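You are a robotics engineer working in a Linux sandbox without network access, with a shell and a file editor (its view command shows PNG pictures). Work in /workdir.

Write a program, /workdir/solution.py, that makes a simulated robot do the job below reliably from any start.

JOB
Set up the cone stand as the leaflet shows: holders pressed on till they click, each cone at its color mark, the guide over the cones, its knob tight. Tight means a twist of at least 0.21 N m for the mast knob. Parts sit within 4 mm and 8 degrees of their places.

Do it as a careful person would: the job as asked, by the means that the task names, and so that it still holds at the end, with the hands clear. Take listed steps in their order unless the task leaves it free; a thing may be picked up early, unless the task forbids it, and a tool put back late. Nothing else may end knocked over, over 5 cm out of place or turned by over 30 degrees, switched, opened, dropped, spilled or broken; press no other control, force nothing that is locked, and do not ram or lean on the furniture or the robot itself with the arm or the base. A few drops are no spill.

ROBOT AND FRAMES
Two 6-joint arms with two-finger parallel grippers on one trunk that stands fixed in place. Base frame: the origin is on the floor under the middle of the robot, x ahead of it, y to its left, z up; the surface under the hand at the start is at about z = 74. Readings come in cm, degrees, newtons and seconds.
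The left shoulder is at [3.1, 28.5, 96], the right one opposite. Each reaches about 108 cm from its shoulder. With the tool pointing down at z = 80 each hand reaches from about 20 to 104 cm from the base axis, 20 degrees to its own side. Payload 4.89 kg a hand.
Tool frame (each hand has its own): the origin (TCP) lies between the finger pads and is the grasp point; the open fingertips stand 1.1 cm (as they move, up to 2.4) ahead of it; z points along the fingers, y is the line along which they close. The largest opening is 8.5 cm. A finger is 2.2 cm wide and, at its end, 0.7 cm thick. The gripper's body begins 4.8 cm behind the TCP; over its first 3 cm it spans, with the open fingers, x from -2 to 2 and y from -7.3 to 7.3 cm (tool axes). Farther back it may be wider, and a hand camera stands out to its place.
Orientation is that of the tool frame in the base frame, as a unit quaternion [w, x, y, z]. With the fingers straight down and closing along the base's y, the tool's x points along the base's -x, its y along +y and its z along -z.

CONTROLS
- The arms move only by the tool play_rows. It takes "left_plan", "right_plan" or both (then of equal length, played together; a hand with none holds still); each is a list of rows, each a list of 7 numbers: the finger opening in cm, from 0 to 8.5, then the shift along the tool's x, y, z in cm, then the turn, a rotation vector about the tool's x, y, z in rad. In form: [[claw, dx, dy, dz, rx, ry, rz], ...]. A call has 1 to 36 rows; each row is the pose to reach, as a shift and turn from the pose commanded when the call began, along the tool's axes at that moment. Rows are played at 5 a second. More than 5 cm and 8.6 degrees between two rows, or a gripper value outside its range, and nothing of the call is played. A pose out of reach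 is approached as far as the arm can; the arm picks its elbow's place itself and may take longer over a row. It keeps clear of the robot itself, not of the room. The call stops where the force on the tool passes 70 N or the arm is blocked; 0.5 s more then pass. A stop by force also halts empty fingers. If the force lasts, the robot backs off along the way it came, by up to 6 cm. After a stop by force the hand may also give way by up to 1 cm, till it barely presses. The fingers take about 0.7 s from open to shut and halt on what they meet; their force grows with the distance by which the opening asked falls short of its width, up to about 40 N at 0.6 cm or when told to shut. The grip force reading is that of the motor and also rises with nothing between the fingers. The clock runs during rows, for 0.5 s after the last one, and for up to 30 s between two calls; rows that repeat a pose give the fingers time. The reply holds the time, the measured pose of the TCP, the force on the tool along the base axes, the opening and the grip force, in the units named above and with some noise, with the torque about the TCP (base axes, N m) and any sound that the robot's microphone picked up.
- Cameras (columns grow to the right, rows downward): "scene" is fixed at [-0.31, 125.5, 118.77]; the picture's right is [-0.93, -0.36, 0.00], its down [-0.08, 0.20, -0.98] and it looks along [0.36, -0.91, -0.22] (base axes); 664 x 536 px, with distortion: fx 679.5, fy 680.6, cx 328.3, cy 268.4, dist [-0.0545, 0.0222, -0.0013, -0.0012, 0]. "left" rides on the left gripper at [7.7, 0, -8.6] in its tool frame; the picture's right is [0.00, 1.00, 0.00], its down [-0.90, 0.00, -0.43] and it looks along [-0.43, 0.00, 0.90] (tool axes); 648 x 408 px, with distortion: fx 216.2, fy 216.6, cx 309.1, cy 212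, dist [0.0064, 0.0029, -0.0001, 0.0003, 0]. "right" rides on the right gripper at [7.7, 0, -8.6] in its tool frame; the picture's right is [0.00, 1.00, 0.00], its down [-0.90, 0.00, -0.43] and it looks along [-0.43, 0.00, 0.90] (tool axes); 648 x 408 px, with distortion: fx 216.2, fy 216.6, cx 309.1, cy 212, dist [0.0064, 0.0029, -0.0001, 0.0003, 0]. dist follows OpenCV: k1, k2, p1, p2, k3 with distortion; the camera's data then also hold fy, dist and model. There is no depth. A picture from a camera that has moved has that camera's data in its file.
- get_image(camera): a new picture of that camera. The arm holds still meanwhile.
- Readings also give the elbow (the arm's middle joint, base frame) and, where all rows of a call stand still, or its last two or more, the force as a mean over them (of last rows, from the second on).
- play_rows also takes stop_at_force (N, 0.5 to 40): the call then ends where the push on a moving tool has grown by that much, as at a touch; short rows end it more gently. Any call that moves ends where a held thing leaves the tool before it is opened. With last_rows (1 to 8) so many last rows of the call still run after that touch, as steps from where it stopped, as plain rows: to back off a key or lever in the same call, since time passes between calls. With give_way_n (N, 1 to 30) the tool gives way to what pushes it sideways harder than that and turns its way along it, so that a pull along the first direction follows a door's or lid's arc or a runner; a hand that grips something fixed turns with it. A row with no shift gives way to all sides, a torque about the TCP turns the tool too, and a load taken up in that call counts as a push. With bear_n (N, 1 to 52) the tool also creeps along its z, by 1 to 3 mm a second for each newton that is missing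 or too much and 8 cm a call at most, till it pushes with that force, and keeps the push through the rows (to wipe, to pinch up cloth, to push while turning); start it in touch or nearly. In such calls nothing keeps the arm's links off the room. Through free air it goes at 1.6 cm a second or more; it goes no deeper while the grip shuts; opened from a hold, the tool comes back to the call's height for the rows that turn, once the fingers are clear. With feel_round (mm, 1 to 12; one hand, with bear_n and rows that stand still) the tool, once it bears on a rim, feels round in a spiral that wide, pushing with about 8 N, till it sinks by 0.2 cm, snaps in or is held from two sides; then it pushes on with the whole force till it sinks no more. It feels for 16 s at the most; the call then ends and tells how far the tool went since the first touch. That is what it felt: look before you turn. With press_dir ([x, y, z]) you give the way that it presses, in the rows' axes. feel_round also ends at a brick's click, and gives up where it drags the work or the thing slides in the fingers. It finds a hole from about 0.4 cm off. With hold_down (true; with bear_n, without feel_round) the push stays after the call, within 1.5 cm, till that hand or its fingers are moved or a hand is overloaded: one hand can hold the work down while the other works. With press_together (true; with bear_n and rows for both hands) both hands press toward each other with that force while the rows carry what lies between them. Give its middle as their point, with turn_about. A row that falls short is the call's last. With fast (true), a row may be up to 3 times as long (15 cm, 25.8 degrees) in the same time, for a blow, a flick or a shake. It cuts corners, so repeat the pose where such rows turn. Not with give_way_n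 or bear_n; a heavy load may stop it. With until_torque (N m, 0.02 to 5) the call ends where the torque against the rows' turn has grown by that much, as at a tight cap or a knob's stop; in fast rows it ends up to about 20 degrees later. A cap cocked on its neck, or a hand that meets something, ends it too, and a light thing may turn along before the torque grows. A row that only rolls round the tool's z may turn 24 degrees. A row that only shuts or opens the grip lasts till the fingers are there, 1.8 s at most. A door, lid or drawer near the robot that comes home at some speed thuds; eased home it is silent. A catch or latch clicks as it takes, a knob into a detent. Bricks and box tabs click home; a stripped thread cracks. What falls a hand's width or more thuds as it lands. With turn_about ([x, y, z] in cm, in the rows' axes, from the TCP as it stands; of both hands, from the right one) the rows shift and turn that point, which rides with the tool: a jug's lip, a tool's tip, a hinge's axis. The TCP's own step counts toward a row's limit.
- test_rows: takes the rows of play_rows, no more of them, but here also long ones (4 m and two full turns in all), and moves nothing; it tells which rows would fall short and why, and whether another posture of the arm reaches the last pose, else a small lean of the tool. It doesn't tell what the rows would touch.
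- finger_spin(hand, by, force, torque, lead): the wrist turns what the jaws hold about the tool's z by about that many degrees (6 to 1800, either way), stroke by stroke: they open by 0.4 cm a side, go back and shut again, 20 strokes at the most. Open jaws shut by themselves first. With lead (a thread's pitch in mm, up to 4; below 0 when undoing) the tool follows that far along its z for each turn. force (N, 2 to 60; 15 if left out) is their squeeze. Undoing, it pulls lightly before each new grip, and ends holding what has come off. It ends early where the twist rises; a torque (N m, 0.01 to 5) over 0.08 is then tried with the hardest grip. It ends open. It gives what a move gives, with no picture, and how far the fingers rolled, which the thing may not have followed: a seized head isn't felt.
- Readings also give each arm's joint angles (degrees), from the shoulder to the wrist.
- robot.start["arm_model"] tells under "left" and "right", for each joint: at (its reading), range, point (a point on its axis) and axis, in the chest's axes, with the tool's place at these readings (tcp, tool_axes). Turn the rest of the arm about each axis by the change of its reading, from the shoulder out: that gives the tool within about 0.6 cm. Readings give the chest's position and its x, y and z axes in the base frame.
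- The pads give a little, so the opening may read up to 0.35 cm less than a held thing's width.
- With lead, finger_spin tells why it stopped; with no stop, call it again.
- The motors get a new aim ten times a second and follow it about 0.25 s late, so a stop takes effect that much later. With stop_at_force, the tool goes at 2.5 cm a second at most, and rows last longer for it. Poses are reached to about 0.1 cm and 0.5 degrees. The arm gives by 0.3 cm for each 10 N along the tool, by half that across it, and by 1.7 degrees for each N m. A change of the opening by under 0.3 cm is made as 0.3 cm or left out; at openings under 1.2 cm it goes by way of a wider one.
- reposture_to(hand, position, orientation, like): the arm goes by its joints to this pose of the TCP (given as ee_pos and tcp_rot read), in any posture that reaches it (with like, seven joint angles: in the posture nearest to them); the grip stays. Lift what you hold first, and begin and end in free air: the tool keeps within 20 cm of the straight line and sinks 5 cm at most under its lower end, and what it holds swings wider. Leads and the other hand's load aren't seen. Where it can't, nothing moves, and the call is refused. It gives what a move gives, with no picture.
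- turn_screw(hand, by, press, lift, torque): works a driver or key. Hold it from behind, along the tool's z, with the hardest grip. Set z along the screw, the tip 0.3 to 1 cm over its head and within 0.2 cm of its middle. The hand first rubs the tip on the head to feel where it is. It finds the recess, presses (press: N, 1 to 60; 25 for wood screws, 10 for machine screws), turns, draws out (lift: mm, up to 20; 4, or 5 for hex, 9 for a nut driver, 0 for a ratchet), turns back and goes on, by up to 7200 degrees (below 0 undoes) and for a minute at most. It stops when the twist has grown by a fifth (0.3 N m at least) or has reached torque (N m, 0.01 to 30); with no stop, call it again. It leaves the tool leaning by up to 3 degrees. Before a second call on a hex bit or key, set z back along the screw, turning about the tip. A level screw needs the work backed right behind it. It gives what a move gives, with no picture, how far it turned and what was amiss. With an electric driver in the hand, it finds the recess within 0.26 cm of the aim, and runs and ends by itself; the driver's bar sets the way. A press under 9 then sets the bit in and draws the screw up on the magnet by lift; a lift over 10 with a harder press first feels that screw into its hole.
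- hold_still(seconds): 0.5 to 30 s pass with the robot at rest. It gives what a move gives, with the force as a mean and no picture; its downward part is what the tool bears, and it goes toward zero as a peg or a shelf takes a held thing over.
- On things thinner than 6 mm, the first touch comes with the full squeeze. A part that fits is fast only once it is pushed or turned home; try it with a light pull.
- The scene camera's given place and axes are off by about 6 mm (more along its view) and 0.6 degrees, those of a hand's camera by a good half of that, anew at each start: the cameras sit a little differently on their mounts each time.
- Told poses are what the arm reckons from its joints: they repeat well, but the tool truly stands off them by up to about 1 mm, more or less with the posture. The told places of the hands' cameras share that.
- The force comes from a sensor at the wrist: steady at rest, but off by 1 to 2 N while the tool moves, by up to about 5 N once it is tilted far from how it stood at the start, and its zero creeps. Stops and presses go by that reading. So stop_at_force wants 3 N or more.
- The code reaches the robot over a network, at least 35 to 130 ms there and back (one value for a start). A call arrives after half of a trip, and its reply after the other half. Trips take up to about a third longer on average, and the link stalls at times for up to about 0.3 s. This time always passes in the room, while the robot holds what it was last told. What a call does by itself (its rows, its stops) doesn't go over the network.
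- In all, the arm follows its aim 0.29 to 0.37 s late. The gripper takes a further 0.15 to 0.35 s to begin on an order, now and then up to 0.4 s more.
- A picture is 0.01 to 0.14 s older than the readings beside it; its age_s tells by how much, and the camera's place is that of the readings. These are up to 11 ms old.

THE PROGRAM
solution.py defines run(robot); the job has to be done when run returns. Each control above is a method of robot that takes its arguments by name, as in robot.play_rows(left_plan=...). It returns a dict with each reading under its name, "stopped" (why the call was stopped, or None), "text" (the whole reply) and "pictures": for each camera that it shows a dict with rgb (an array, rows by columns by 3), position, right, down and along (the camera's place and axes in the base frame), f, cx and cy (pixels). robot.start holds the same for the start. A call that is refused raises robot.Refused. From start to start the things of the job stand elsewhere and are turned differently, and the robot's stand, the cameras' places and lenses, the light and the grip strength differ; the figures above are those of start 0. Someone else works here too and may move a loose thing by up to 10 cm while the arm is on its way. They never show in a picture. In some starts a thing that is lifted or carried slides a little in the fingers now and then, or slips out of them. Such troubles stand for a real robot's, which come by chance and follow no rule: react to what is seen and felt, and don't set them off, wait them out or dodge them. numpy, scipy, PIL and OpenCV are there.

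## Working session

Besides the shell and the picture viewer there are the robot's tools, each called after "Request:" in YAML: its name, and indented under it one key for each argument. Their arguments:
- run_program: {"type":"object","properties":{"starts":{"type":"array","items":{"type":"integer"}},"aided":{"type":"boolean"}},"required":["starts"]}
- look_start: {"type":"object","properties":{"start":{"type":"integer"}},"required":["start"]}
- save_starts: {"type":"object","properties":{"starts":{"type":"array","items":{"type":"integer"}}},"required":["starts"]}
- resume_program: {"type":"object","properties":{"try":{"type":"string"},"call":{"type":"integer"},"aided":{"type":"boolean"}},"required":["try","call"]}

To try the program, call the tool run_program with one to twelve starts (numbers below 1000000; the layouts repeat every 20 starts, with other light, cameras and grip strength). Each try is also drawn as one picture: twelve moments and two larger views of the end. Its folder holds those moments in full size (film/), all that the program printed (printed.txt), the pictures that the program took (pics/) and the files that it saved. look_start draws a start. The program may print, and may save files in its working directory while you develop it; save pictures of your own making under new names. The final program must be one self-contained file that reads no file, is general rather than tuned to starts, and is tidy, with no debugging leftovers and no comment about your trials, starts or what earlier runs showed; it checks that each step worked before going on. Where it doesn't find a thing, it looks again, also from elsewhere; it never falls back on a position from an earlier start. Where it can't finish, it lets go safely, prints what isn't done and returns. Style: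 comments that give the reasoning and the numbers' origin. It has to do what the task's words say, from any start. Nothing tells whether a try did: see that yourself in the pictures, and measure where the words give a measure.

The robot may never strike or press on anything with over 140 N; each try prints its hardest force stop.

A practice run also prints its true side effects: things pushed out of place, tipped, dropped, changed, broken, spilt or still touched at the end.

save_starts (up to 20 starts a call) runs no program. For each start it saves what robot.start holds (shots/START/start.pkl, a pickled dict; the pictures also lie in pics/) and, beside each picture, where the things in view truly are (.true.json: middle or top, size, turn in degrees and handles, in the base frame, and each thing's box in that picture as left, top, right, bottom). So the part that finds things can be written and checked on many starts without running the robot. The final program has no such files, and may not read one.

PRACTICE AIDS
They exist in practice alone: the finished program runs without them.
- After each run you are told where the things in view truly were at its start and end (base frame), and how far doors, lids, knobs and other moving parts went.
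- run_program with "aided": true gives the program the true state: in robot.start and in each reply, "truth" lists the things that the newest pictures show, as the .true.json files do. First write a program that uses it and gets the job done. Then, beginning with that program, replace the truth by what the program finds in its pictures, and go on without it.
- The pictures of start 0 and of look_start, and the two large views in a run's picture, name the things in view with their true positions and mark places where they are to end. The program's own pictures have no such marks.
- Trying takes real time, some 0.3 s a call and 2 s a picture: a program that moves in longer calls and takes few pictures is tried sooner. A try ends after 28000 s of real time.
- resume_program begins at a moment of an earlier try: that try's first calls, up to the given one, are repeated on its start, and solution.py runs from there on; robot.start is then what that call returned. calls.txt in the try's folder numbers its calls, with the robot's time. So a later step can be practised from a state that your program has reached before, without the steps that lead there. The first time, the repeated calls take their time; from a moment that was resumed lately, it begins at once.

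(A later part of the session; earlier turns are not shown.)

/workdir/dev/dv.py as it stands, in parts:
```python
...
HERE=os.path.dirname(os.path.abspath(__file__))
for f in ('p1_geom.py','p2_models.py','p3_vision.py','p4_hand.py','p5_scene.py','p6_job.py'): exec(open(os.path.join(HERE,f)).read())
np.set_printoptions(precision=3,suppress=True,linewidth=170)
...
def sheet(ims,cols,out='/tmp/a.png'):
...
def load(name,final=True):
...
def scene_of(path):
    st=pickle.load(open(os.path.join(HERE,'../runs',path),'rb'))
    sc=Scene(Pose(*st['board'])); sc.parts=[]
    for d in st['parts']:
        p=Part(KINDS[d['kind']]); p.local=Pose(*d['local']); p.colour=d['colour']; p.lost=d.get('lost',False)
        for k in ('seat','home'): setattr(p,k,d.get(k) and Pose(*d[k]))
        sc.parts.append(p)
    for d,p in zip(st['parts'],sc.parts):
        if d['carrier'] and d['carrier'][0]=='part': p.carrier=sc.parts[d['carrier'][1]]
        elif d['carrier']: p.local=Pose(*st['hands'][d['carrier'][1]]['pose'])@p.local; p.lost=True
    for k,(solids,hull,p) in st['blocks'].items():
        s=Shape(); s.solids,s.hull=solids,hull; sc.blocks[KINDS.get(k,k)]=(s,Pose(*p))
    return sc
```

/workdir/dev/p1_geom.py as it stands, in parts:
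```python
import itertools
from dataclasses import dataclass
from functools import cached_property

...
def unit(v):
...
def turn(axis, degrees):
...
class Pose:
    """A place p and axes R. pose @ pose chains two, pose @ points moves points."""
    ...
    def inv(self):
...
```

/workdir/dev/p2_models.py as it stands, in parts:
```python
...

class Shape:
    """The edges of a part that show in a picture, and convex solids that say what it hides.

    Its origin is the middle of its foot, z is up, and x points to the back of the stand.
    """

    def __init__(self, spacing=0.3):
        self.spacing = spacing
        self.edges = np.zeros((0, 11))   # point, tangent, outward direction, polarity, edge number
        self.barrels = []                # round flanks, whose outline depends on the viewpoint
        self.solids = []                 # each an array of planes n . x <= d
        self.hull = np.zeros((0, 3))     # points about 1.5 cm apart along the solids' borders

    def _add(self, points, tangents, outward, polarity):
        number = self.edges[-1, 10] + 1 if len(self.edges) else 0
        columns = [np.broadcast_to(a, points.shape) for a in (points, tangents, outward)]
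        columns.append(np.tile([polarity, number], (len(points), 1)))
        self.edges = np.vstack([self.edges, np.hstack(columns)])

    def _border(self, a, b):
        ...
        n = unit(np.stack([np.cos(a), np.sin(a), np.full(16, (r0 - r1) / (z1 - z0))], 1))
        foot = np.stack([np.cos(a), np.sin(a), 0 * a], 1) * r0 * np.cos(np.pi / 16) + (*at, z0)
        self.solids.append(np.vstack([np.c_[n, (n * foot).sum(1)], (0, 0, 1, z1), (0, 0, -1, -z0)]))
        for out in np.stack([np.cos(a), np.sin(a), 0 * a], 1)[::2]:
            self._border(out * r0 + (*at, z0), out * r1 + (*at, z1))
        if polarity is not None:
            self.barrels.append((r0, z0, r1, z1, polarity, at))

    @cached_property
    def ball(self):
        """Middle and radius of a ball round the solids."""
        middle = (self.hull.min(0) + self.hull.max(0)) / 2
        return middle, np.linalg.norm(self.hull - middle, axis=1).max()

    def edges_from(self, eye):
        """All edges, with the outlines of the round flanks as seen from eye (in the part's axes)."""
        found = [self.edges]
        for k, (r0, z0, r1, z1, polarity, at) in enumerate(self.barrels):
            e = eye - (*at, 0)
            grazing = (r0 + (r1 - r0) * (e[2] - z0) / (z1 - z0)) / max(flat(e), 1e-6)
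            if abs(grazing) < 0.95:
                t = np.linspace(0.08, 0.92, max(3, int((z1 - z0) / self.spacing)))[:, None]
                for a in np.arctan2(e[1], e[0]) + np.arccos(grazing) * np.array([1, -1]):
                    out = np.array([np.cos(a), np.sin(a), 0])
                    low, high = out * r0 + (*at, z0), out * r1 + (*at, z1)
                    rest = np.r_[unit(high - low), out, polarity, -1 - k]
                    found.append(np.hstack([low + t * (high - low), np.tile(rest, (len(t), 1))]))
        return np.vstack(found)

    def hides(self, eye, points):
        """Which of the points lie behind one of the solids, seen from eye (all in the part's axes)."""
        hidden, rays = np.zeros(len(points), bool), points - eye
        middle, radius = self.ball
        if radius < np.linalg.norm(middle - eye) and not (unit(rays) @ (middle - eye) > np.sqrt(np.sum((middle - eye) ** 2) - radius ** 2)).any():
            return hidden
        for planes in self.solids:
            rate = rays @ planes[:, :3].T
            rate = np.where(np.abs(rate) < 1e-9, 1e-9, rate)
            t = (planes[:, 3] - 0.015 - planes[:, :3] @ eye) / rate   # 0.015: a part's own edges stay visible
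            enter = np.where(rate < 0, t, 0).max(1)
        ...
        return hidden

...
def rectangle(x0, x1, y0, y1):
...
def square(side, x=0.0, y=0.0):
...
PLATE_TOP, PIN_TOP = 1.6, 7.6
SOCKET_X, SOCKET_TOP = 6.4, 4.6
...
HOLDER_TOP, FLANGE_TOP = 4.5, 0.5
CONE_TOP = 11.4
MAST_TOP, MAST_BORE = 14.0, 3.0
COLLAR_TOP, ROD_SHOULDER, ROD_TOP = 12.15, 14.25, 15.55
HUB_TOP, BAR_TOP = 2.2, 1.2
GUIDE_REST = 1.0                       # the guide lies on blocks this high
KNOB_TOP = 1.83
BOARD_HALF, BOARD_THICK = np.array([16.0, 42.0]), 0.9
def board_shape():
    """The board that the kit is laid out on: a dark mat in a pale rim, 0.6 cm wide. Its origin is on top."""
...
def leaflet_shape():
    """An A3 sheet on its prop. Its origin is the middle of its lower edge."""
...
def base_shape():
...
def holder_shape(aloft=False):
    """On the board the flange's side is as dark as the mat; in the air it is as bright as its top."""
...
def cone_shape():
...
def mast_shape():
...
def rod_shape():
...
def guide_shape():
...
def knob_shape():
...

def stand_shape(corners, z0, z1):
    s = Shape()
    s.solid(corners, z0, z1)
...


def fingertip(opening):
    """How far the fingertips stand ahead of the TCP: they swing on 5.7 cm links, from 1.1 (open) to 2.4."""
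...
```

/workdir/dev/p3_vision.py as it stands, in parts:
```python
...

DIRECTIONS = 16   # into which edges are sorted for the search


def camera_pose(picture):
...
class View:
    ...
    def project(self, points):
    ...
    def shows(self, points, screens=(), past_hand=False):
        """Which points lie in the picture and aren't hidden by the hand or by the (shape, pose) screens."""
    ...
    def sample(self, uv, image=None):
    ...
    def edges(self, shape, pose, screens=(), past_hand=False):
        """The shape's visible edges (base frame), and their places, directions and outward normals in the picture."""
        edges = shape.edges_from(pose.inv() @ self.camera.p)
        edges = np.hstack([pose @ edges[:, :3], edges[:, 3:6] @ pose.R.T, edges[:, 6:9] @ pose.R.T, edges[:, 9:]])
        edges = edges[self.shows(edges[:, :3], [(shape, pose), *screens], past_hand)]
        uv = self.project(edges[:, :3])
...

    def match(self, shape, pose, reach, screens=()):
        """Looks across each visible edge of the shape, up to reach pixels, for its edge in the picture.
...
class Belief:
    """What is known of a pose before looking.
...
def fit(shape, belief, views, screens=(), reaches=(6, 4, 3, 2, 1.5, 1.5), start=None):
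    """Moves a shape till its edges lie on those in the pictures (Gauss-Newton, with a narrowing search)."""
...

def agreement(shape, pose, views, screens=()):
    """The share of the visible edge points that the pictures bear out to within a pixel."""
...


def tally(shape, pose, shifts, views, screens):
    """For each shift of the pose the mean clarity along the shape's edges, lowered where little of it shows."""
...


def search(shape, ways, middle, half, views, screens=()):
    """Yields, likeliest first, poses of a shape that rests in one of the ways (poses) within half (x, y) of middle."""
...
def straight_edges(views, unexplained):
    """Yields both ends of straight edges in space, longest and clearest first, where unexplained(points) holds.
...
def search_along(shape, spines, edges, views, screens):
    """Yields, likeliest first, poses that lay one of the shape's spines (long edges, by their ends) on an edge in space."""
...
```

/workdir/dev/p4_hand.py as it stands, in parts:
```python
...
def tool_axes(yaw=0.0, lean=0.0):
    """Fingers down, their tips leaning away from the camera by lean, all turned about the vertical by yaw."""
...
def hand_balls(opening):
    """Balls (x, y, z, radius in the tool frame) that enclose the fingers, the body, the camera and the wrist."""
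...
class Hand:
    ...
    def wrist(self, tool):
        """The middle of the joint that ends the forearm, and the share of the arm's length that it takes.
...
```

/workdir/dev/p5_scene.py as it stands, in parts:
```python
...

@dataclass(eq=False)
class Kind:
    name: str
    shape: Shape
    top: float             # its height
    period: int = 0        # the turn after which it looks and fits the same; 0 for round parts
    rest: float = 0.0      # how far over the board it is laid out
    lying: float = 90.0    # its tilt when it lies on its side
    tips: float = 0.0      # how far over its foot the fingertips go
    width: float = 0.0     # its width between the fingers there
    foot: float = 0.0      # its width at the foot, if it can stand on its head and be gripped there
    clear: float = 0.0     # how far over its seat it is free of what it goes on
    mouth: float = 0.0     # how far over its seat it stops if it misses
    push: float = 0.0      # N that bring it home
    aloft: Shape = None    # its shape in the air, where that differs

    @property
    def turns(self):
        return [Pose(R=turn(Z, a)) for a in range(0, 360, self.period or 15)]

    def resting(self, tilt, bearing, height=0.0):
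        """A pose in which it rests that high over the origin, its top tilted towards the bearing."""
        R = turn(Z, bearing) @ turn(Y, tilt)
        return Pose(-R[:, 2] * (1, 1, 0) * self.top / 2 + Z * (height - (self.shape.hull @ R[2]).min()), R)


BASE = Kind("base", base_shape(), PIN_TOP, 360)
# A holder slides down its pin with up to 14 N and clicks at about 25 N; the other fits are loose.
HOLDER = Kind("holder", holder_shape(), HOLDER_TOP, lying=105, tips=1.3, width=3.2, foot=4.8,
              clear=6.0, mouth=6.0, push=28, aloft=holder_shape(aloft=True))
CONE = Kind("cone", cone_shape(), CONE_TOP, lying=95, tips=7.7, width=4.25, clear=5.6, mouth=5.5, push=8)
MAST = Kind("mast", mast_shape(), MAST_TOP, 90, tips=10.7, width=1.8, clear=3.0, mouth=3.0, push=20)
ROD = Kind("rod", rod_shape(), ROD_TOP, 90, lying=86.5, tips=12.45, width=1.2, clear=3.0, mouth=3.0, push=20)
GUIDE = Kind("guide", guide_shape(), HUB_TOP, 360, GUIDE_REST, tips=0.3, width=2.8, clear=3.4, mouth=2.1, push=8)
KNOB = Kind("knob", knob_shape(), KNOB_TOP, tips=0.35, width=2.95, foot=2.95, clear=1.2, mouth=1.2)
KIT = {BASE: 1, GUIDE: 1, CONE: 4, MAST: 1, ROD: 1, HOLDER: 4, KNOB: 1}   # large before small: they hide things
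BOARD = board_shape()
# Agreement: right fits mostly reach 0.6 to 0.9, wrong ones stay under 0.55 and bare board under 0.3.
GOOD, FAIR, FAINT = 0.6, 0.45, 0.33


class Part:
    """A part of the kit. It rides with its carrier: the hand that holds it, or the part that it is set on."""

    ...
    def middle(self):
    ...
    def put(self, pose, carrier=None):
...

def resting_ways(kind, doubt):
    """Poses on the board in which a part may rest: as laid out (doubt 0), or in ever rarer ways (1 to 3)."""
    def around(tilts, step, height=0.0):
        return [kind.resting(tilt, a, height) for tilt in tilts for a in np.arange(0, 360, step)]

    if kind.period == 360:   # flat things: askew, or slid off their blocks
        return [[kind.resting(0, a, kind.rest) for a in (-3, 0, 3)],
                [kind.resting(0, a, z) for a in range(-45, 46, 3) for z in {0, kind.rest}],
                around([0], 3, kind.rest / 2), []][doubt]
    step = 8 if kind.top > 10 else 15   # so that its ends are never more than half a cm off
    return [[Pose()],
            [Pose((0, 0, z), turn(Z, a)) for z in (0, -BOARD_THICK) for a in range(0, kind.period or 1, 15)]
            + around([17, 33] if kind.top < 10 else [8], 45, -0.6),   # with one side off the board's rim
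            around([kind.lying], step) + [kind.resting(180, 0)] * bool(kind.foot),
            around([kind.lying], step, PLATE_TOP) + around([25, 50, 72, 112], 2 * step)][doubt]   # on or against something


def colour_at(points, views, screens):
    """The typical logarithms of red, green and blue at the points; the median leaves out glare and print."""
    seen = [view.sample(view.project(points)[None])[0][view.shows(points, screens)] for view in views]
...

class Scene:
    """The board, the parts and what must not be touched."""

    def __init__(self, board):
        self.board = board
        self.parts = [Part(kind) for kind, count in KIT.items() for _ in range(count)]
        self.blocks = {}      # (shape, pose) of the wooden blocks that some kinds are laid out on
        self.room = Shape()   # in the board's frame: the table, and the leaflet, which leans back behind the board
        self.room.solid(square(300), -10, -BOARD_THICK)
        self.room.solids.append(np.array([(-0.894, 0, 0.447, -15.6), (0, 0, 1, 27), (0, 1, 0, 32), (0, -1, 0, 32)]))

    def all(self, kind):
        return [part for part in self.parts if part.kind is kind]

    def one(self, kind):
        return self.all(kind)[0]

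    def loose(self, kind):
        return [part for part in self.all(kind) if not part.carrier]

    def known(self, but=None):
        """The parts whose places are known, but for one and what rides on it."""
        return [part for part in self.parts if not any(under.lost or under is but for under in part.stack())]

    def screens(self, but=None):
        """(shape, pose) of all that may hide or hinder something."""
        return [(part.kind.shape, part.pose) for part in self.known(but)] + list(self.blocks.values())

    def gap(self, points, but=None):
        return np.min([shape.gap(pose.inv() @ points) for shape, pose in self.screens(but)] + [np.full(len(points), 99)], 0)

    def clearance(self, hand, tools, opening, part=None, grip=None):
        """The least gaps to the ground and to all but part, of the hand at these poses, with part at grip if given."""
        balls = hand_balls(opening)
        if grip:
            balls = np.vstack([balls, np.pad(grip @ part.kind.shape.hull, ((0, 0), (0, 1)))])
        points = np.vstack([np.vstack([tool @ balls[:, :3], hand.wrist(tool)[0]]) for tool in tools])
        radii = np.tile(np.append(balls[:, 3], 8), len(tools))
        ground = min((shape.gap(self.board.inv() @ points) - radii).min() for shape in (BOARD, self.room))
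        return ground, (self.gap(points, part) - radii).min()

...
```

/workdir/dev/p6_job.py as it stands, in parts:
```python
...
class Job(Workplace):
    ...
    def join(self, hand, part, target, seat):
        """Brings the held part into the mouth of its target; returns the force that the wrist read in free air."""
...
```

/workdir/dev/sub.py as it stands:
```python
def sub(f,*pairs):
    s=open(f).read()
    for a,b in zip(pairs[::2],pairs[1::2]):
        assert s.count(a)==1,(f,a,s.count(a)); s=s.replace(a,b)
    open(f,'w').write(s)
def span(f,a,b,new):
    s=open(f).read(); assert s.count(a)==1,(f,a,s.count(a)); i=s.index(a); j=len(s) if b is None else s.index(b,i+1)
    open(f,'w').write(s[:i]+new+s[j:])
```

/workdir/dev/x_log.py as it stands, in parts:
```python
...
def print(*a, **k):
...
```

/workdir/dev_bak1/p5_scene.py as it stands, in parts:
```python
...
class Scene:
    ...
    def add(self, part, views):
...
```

View /tmp/a.png

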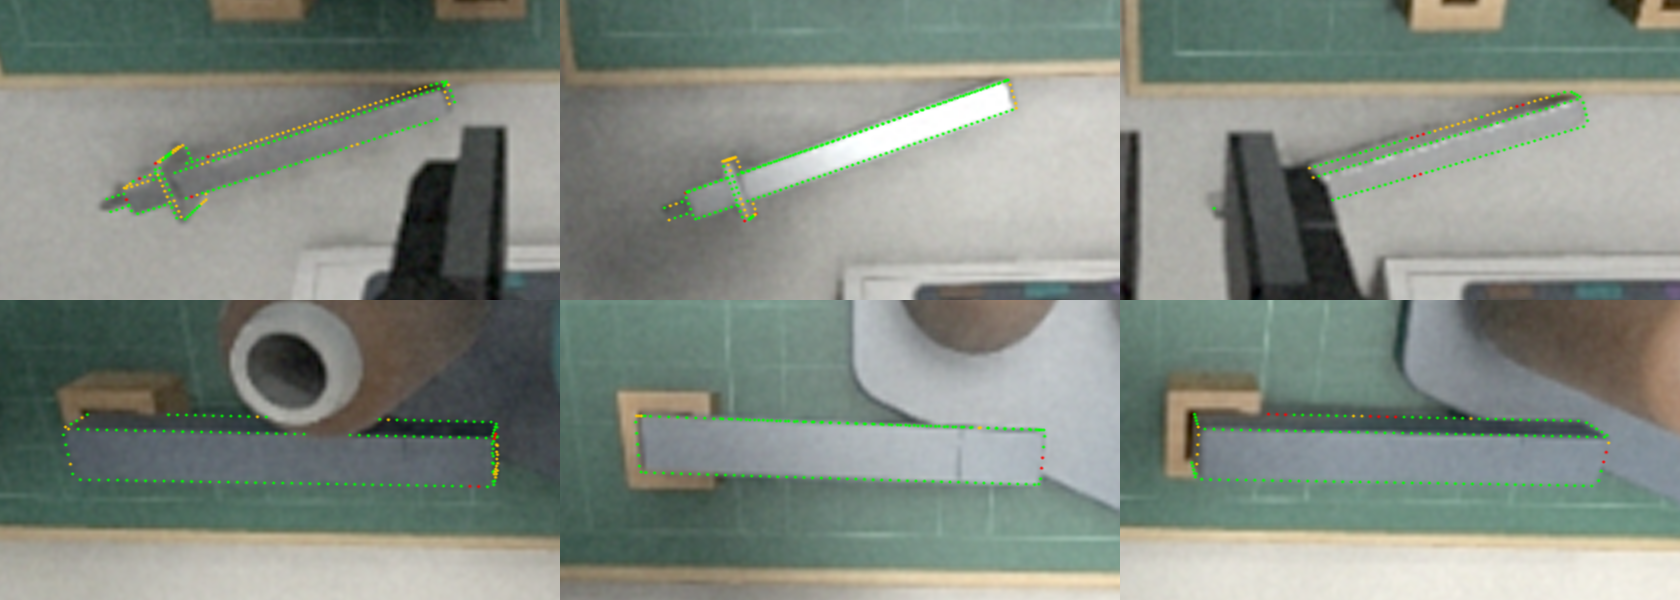

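```bash
cd /workdir/dev; python3 - <<'E'
from sub import *
sub('p1_geom.py',"from dataclasses import dataclass\n","from dataclasses import dataclass, replace\n")
sub('p2_models.py',
"""        if radius < np.linalg.norm(middle - eye) and not (unit(rays) @ (middle - eye) > np.sqrt(np.sum((middle - eye) ** 2) - radius ** 2)).any():
            return hidden
""","""        tangent = np.sum((middle - eye) ** 2) - radius ** 2
        if tangent > 0 and (unit(rays) @ (middle - eye) < np.sqrt(tangent)).all():   # all rays pass its ball
            return hidden
""",
"""    @cached_property
    def ball(self):""","""    def join(self, other, pose):
        \"\"\"Adds another shape that stands upright at that pose.\"\"\"
        x, y, z = pose.p
        self.edges = np.vstack([self.edges, moved_edges(other.edges, pose)])
        self.hull = np.vstack([self.hull, pose @ other.hull])
        self.barrels += [(r0, z0 + z, r1, z1 + z, polarity, (pose @ (*at, 0))[:2]) for r0, z0, r1, z1, polarity, at in other.barrels]
        for planes in other.solids:
            normals = planes[:, :3] @ pose.R.T
            self.solids.append(np.c_[normals, planes[:, 3] + normals @ pose.p])

    @cached_property
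    def ball(self):""".replace("        x, y, z = pose.p\n","        z = pose.p[2]\n"),
"""class Shape:
""","""def moved_edges(edges, pose):
    return np.hstack([pose @ edges[:, :3], edges[:, 3:6] @ pose.R.T, edges[:, 6:9] @ pose.R.T, edges[:, 9:]])


class Shape:
""",
"""np.zeros((0, 11))   # point, tangent, outward direction, polarity, edge number""","""np.zeros((0, 10))   # point, tangent, outward direction, polarity""",
"""        number = self.edges[-1, 10] + 1 if len(self.edges) else 0
        columns = [np.broadcast_to(a, points.shape) for a in (points, tangents, outward)]
        columns.append(np.tile([polarity, number], (len(points), 1)))
        self.edges = np.vstack([self.edges, np.hstack(columns)])
""","""        columns = [np.broadcast_to(a, points.shape) for a in (points, tangents, outward)]
        self.edges = np.vstack([self.edges, np.hstack([*columns, np.full((len(points), 1), polarity)])])
""",
"for k, (r0, z0, r1, z1, polarity, at) in enumerate(self.barrels):","for r0, z0, r1, z1, polarity, at in self.barrels:",
"np.r_[unit(high - low), out, polarity, -1 - k]","np.r_[unit(high - low), out, polarity]",
"""def stand_shape(corners, z0, z1):""","""def block_shape(corners, z0, z1):""")
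sub('p3_vision.py',
"""        edges = shape.edges_from(pose.inv() @ self.camera.p)
        edges = np.hstack([pose @ edges[:, :3], edges[:, 3:6] @ pose.R.T, edges[:, 6:9] @ pose.R.T, edges[:, 9:]])
""","""        edges = moved_edges(shape.edges_from(pose.inv() @ self.camera.p), pose)
""")
span('p3_vision.py','def agreement(','def tally(','''def support(shape, pose, views, screens=()):
    """For each visible edge point how well the pictures bear it out to within a pixel, from 0 to 1."""
    hits = []
    for view in views:
        slack = np.hypot(0.9, 0.06 * view.focal[0] / np.linalg.norm(view.camera.p - pose.p))   # and 0.06 cm of the shape
        _, _, offset, weight = view.match(shape, pose, 2 * slack, screens)
        hits.append(np.minimum(2 * weight, 1) * np.exp(-(offset / slack) ** 2))
    return np.concatenate(hits)


def agreement(shape, pose, views, screens=()):
    """The share of the visible edge points that the pictures bear out, lowered where there are few."""
    hits = support(shape, pose, views, screens)
    return hits.sum() / max(len(hits), ENOUGH)


''')
sub('p3_vision.py',"DIRECTIONS = 16   # into which edges are sorted for the search\n","DIRECTIONS = 16   # into which edges are sorted for the search\nENOUGH = 25       # edge points that must show to tell whether a part is there\n")

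span('p5_scene.py','@dataclass(eq=False)','class Part:','''@dataclass(eq=False)
class Kind:
    name: str
    shape: Shape
    top: float             # its height
    period: int = 0        # the turn after which it looks and fits the same; 0 for round parts
    rest: float = 0.0      # how far over the board it is laid out
    lying: float = 90.0    # its tilt when it lies on its side
    spines: tuple = ()     # long straight edges, by their ends
    tips: float = 0.0      # how far over its foot the fingertips go
    width: float = 0.0     # its width between the fingers there
    spare: tuple = ()      # (pose, width) of other places to grip it, once it has fallen
    clear: float = 0.0     # how far over its seat it is free of what it goes on
    mouth: float = 0.0     # how far over its seat it stops if it misses
    push: float = 0.0      # N that bring it home
    aloft: Shape = None    # its shape in the air, where that differs

    @cached_property
    def turns(self):
        return [Pose(R=turn(Z, a)) for a in range(0, 360, self.period or 15)]

    @cached_property
    def holds(self):
        """(cost, tool in the part's frame, width) for each way in which the open hand fits round it."""
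        # The pads meet the part's axis 1.1 behind their tips, whose lowest corner stays at self.tips.
        places = [(0, Pose(Z * (self.tips + 1.1 * np.abs(tool_axes(0, lean)[2]).sum())), self.width, lean) for lean in range(-100, 101, 10)]
        places += [(1, at, width, lean) for at, width in self.spare for lean in range(-180, 180, 15)]
        holds = []
        for (cost, at, width, lean), yaw in itertools.product(places, (0, 180) if self.period == 360 else (0,)):
            tool, balls = at @ Pose(R=tool_axes(yaw, lean)) @ Pose(Z * (1.1 - fingertip(width))), hand_balls(width + 2)
            if not cost or (self.shape.gap(tool @ balls[:, :3]) > balls[:, 3]).all():
                holds.append((cost, tool, width))
        return holds

    def resting(self, tilt, bearing, height=0.0):
        """A pose in which it rests that high over the origin, its top tilted towards the bearing."""
        R = turn(Z, bearing) @ turn(Y, tilt)
        return Pose(-R[:, 2] * (1, 1, 0) * self.top / 2 + Z * (height - (self.shape.hull @ R[2]).min()), R)


BASE = Kind("base", base_shape(), PIN_TOP, 360)
# A holder slides down its pin with up to 14 N and clicks at about 25 N; the other fits are loose.
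HOLDER = Kind("holder", holder_shape(), HOLDER_TOP, lying=105, tips=1.3, width=3.2, spare=[(Pose(0.4 * Z), 4.8)],
              clear=6.0, mouth=6.0, push=28, aloft=holder_shape(aloft=True))
CONE = Kind("cone", cone_shape(), CONE_TOP, lying=95, tips=7.7, width=4.25, spare=[(Pose(5.5 * Z), 4.95)],
            clear=5.6, mouth=5.5, push=8)
MAST = Kind("mast", mast_shape(), MAST_TOP, 90, spines=[[(0.89, 0.89, z) for z in (0, MAST_TOP)]], tips=10.7, width=1.8,
            spare=[(Pose(z * Z), 1.8) for z in (2, 4.5, 7, 9.5)], clear=3.0, mouth=3.0, push=20)
ROD = Kind("rod", rod_shape(), ROD_TOP, 90, lying=86.5, spines=[[(0.59, 0.59, z) for z in (0, ROD_SHOULDER)]], tips=12.45, width=1.2,
           spare=[(Pose(z * Z), 1.2) for z in (2, 4.5, 7, 9.5)], clear=3.0, mouth=3.0, push=20)
GUIDE = Kind("guide", guide_shape(), HUB_TOP, 360, GUIDE_REST, lying=-90,
             spines=[[(x - SOCKET_X, y, z) for y in (-12.8, 12.8)] for x in (-0.8, 0.8) for z in (0, BAR_TOP)], tips=0.3, width=2.8,
             spare=[(Pose(1.1 * Z), 2.8)] + [(Pose((-SOCKET_X, y, 0.6), turn(Z, 90)), 1.6) for y in (-7.5, -3, 3, 7.5)],
             clear=3.4, mouth=2.1, push=8)
KNOB = Kind("knob", knob_shape(), KNOB_TOP, tips=0.35, width=2.95, spare=[(Pose(0.8 * Z), 2.95)], clear=1.2, mouth=1.2)
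KIT = {BASE: 1, GUIDE: 1, CONE: 4, MAST: 1, ROD: 1, HOLDER: 4, KNOB: 1}   # large before small: they hide things
BOARD, LEAFLET = board_shape(), leaflet_shape()
# Agreement: right fits mostly reach 0.6 to 0.9, wrong ones stay under 0.55 and bare board under 0.3.
GOOD, FAIR, FAINT = 0.6, 0.45, 0.33


''')
span('p5_scene.py','def resting_ways(','def colour_at(','''def resting_ways(kind, doubt):
    """Poses on the board in which a part may rest: as laid out (doubt 0), or in ever rarer ways (1 to 3)."""
    def around(tilts, step, *heights):
        return [kind.resting(tilt, a, z) for tilt in tilts for a in np.arange(0, 360, step) for z in heights]

    if kind.period == 360:   # flat things: askew, or slid off their blocks
        return [[kind.resting(0, a, kind.rest) for a in (-3, 0, 3)],
                [kind.resting(0, a, z) for a in range(-45, 46, 3) for z in {0, kind.rest}], [], []][doubt]
    if kind.spines:          # off their feet, these are found by their long edges
        return [[Pose()], [Pose(R=turn(Z, a)) for a in range(15, kind.period, 15)], [], []][doubt]
    step = 8 if kind.top > 10 else 15   # so that its ends are never more than half a cm off
    return [[Pose()],
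            [Pose(Z * z) for z in (-BOARD_THICK, PLATE_TOP, 3, 4.5, 6, 7.5)]   # on the table, the base or a pin
            + around([17, 33] if kind.top < 10 else [8], 45, -0.6),            # with one side off the board's rim
            around([kind.lying], step, 0) + [kind.resting(180, 0, z) for z in (-BOARD_THICK, 0, PLATE_TOP)],
            around([kind.lying], step, -BOARD_THICK, PLATE_TOP) + around([25, 50, 72, 125, 150], 2 * step, 0.5)][doubt]


''')
span('p5_scene.py','class Scene:',None,'''class Scene:
    """The board, the parts and what must not be touched."""

    def __init__(self, board):
        self.board = board
        self.parts = [Part(kind) for kind, count in KIT.items() for _ in range(count)]
        self.blocks = {}   # (shape, pose) of the wooden blocks that some kinds are laid out on
        table = block_shape(square(300), -80, -BOARD_THICK)
        basket = block_shape(rectangle(18, 60, 26, 80), 0, 13)   # the corner of the table with the basket of cloth
        # Till the leaflet is found, all the room in which it may lean back behind the board counts as taken.
        wall = block_shape(rectangle(0, 30, -32, 32), 0, 30), board @ Pose((17, 0, -BOARD_THICK), turn(Y, 27))
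        self.room = [(BOARD, board), (table, board), (basket, board), wall]

    def all(self, kind):
        return [part for part in self.parts if part.kind is kind]

    def one(self, kind):
        return self.all(kind)[0]

    def loose(self, kind):
        return [part for part in self.all(kind) if not part.carrier]

    def known(self, but=None):
        """The parts whose places are known, but for one and what rides on it."""
        return [part for part in self.parts if not any(under.lost or under is but for under in part.stack())]

    def screens(self, but=None):
        """(shape, pose) of all on the board that may hide or hinder something."""
        return [(part.kind.shape, part.pose) for part in self.known(but)] + list(self.blocks.values())

    def ceiling(self):
        """The TCP's height that clears the tallest loose part, and the stand if that is lost, wherever they are."""
        tops = [part.pose.p[2] + part.kind.top for part in self.parts if part.seat and part not in self.known()]
        return max(tops + [self.board.p[2] + ROD_TOP]) + 4.5

    def clearance(self, hand, tools, opening, part=None, grip=None):
        """The least gaps to the room and to all but part, of the hand at these poses, with part at grip if given."""
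        balls = hand_balls(opening)
        if grip:
            balls = np.vstack([balls, np.pad(grip @ part.kind.shape.hull, ((0, 0), (0, 1)))])
        points = np.vstack([np.vstack([tool @ balls[:, :3], hand.wrist(tool)[0]]) for tool in tools])
        radii = np.tile(np.append(balls[:, 3], 8), len(tools))
        return tuple((gap(points, things) - radii).min() for things in (self.room, self.screens(part)))

    def is_free(self, kind, pose, but=None):
        """Whether a part could be there without sharing room with another, or with the table or the leaflet."""
        points = pose @ np.vstack([kind.shape.hull, np.outer((0.25, 0.5, 0.75), Z * kind.top)])
        return gap(points, self.room[1:] + [(part.kind.shape, part.pose) for part in self.known(but)]).min() > -0.5

    def find_leaflet(self, views):
        """Knowing its true place frees the strip of table behind the board, where a fallen part may lie."""
        ways = [Pose((0, 0, -BOARD_THICK), turn(Z, a) @ turn(Y, 27)) for a in range(-16, 17, 2)]
        guesses = search(LEAFLET, ways, self.board @ (24, 0, 0), (5, 14), views)
        guesses = (pose for pose in guesses if (self.board.inv() @ pose.p)[0] > BOARD_HALF[0] + 2)   # not the board's rim
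        poses = [fit(LEAFLET, Belief(pose, (1, 1, 0.05, 0.05, 1, 2)), views) for pose in itertools.islice(guesses, 3)]
        score, pose = best([(agreement(LEAFLET, pose, views), pose) for pose in poses])
        print("   leaflet", round(score, 2), pose and (self.board.inv() @ pose.p, round(pose.yaw)))  # DEV
        if score > GOOD:
            self.room[-1] = LEAFLET, pose

    def with_riders(self, part):
        """The part's kind, with all that rides on it joined to the shape."""
        stack = [other for other in self.parts if part in other.stack()]
        if len(stack) == 1:
            return part.kind
        shape = Shape()
        for other in stack:
            shape.join(other.kind.shape, part.pose.inv() @ other.pose)
        return replace(part.kind, shape=shape)

    def refine(self, kind, guess, views, screens):
        """(agreement, pose) of a loose part. One view tells only its place on the board; several tell a tilt too."""
        play = 0.5 if kind in (MAST, ROD) else 0.05   # these two stand loosely in their blocks
        guesses, fits = [guess], []
        if len(views) > 1:
            pose = fit(kind.shape, Belief(guess, (1, 1, 0.5, 10, 10, 10), pivot=Z * kind.top / 2), views, screens)
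            if kind is MAST and pose.tilt > 20:   # only the bore tells its top from its foot
                ends = pose, pose @ Pose(Z * kind.top, turn(Y, 180))
                kept, turned = (np.sum(support(kind.shape, end, views, screens) - 0.35) for end in ends)
                print("   ends", round(turned - kept, 1))  # DEV
                pose = ends[int(turned > kept + 1)]
            fits.append((agreement(kind.shape, pose, views, screens) - 0.06, pose))   # level, unless clearly not
            heights = self.board.p[2] + np.array([kind.rest, 0, -BOARD_THICK, PLATE_TOP])
            level = Pose((*pose.p[:2], heights[np.abs(heights - pose.p[2]).argmin()]), turn(Z, pose.yaw))
            guesses = [level] if pose.tilt < 40 else []
        for guess in guesses:
            pose = fit(kind.shape, Belief(guess, (1, 1, 0.02, play, play, 4)), views, screens)
            fits.append((agreement(kind.shape, pose, views, screens), pose))
        return best(fits)

    def verify(self, kind, guesses, views, count, but=None):
        """(agreement, pose) of those of the first few guesses that look like a part of that kind and have room."""
        guesses = (pose for pose in guesses if self.is_free(kind, pose, but))
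        found = [self.refine(kind, guess, views, self.screens(but)) for guess in itertools.islice(guesses, count)]
        return [(score, pose) for score, pose in found if score > FAINT and self.is_free(kind, pose, but)]

    def guesses(self, kind, doubt, middle, half, views):
        """Poses within half of the middle in which a part may have come to rest, likeliest first."""
        def unexplained(points):
            near = (np.abs(points - middle)[:, :2] < np.add(half, 8)).all(1) & (points[:, 2] < self.ceiling())
            return near & (gap(points, self.room + self.screens()) > 0.35)

        if kind.spines and doubt >= 2:
            edges = itertools.islice(straight_edges(views, unexplained), *((0, 12) if doubt == 2 else (12, 40)))
            return search_along(kind.shape, kind.spines, edges, views, self.screens())
        ways = [Pose(R=self.board.R) @ way for way in resting_ways(kind, doubt)]
        return search(kind.shape, ways, np.append(middle[:2], self.board.p[2]), half, views, self.screens()) if ways else ()

    def take_stock(self, kinds, regions, doubts=4):
        """Looks for the lost parts of these kinds; a region is (middle, half, views). Tells whether all were found.

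        A fair fit is accepted only after all the ways of resting have failed to give a good one.
        """
        found = {kind: [] for kind in kinds}
        for doubt, kind in itertools.product(range(doubts + 1), kinds):
            lost = [part for part in self.all(kind) if part.lost]
            for region in regions if lost and doubt < doubts else ():
                whole, views = self.with_riders(lost[0]), region[2]
                poses = self.verify(whole, self.guesses(whole, doubt, *region), views, 2 * len(lost) + 3 + 2 * doubt)
                found[kind] += [(score, pose, views) for score, pose in poses]
            for score, pose, views in sorted(found[kind], key=lambda item: -item[0]):
                if lost and score > (GOOD if doubt < doubts else FAIR) and self.is_free(kind, pose):
                    print("   stock", kind.name, doubt, round(score, 2), pose.p, round(pose.yaw), round(pose.tilt), np.round([item[0] for item in found[kind]], 2), views[-1].no)  # DEV
                    self.place(lost.pop(), pose, views)
        return not any(part.lost for part in self.parts if part.kind in kinds)

    def place(self, part, pose, views):
        part.put(pose)
        if part.kind is CONE:
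            flank = [turn(Z, a) @ (3.05 - 0.095 * z, 0, z) for a in range(0, 360, 20) for z in (4, 6, 8)]
            part.colour = colour_at(pose @ flank, views, self.screens(), part.colour)
        elif part.kind in (MAST, ROD) and part.kind not in self.blocks:
            self.blocks[part.kind] = block_shape(square(3.6), 0, 2.4), pose

    def track(self, part, views):
        """Measures a loose part at or near its last place; returns the agreement."""
        kind, screens = self.with_riders(part), self.screens(part)
        score, pose = self.refine(kind, part.pose, views, screens)
        if score < GOOD:
            guesses = search(kind.shape, [Pose(R=part.pose.R)], part.pose.p, (1.5, 1.5), views, screens)
            score, pose = best([(score, pose)] + [(other - 0.05, at) for other, at in self.verify(kind, guesses, views, 2, part)])
        print("   track", part.kind.name, round(score, 2), pose.p, round(pose.yaw, 1), round(pose.tilt, 1), views[-1].no)  # DEV
        if score > FAINT:
            part.put(pose)
        return score
''')
span('p5_scene.py','def colour_at(','class Scene:','''def colour_at(points, views, screens, unseen=None):
    """The typical logarithms of red, green and blue at the points; the median leaves out glare and print."""
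    seen = np.vstack([view.sample(view.project(points)[None])[0][view.shows(points, screens)] for view in views])
    return np.log(np.median(seen, 0) + 5) if len(seen) else unseen


def best(scored):
    return max(scored, key=lambda item: item[0], default=(0, None))


def gap(points, things):
    """How far each point lies outside all the (shape, pose) things."""
    return np.min([shape.gap(pose.inv() @ points) for shape, pose in things] + [np.full(len(points), 99)], 0)


''')
E
grep -n "scene.gap\|stand_shape\|self.gap" p*.py x_log.py dv.py
```

```text
p6_job.py:109:        scene.blocks[GUIDE] = (stand_shape(rectangle(-8, 2, -12, 12), -GUIDE_REST, -0.1), parts[1].pose)
p6_job.py:195:        room = np.minimum(scene.gap(spots + 0.5 * Z, part), 12)
p6_job.py:202:            if scene.gap(pose @ kind.shape.hull, part).min() > 1:
x_log.py:59:        for k, b in zip((MAST, ROD), st['blocks']): sc.blocks[k] = (stand_shape(square(3.6), 0, 2.4), Pose(*b))
```

```bash
cd /workdir/dev; python3 - <<'E'
from sub import *
sub('dv.py',"    for k,(solids,hull,p) in st['blocks'].items():","    for k,(solids,hull,p) in st['blocks'].items():")
E
cat > /tmp/t.py <<'E'
import sys; sys.path.insert(0,'/workdir/dev')
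from dv import *
V=load('024_start12'); g=[p for n,p,h in V[30].parts if n=='guide'][0]; m=[p for n,p,h in V[30].parts if n=='mast'][0]
print([(v.no,v.tag) for v in V[-10:]])
def ortho(v,pose,z,xr,yr,s=30):
    xs=np.arange(*xr,1/s); ys=np.arange(*yr,1/s); P=np.stack(np.meshgrid(xs,ys,[z],indexing='ij'),-1)[:,:,0]
    im=(255*(v.sample(v.project(pose@P))[:,:,::-1]/255)**.7).astype(np.uint8).copy()
    for x in range(xr[0],xr[1]): cv2.putText(im,str(x),(0,int((x-xr[0])*s)+4),0,.35,(0,255,255)); im[int((x-xr[0])*s),::6]=(0,255,255)
    for y in range(yr[0],yr[1]): cv2.putText(im,str(y),(int((y-yr[0])*s),10),0,.35,(0,255,255)); im[::6,int((y-yr[0])*s)]=(0,255,255)
    return im
v=[v for v in V if v.tag=='look_from<confirm'][-1]
sheet([ortho(v,g,0,(-10,4),(-12,12)),ortho(v,m,2.4,(-5,5),(-12,6))],2)
E
python3 /tmp/t.py
```

```text
[(90, 'look_from<confirm'), (91, 'pick<fetch'), (92, 'pick<fetch'), (93, 'pick<fetch'), (94, 'join<mount'), (95, 'join<mount'), (96, 'join<mount'), (97, 'tighten<mount'), (98, 'tighten<mount'), (99, 'in_place<mount')]
```

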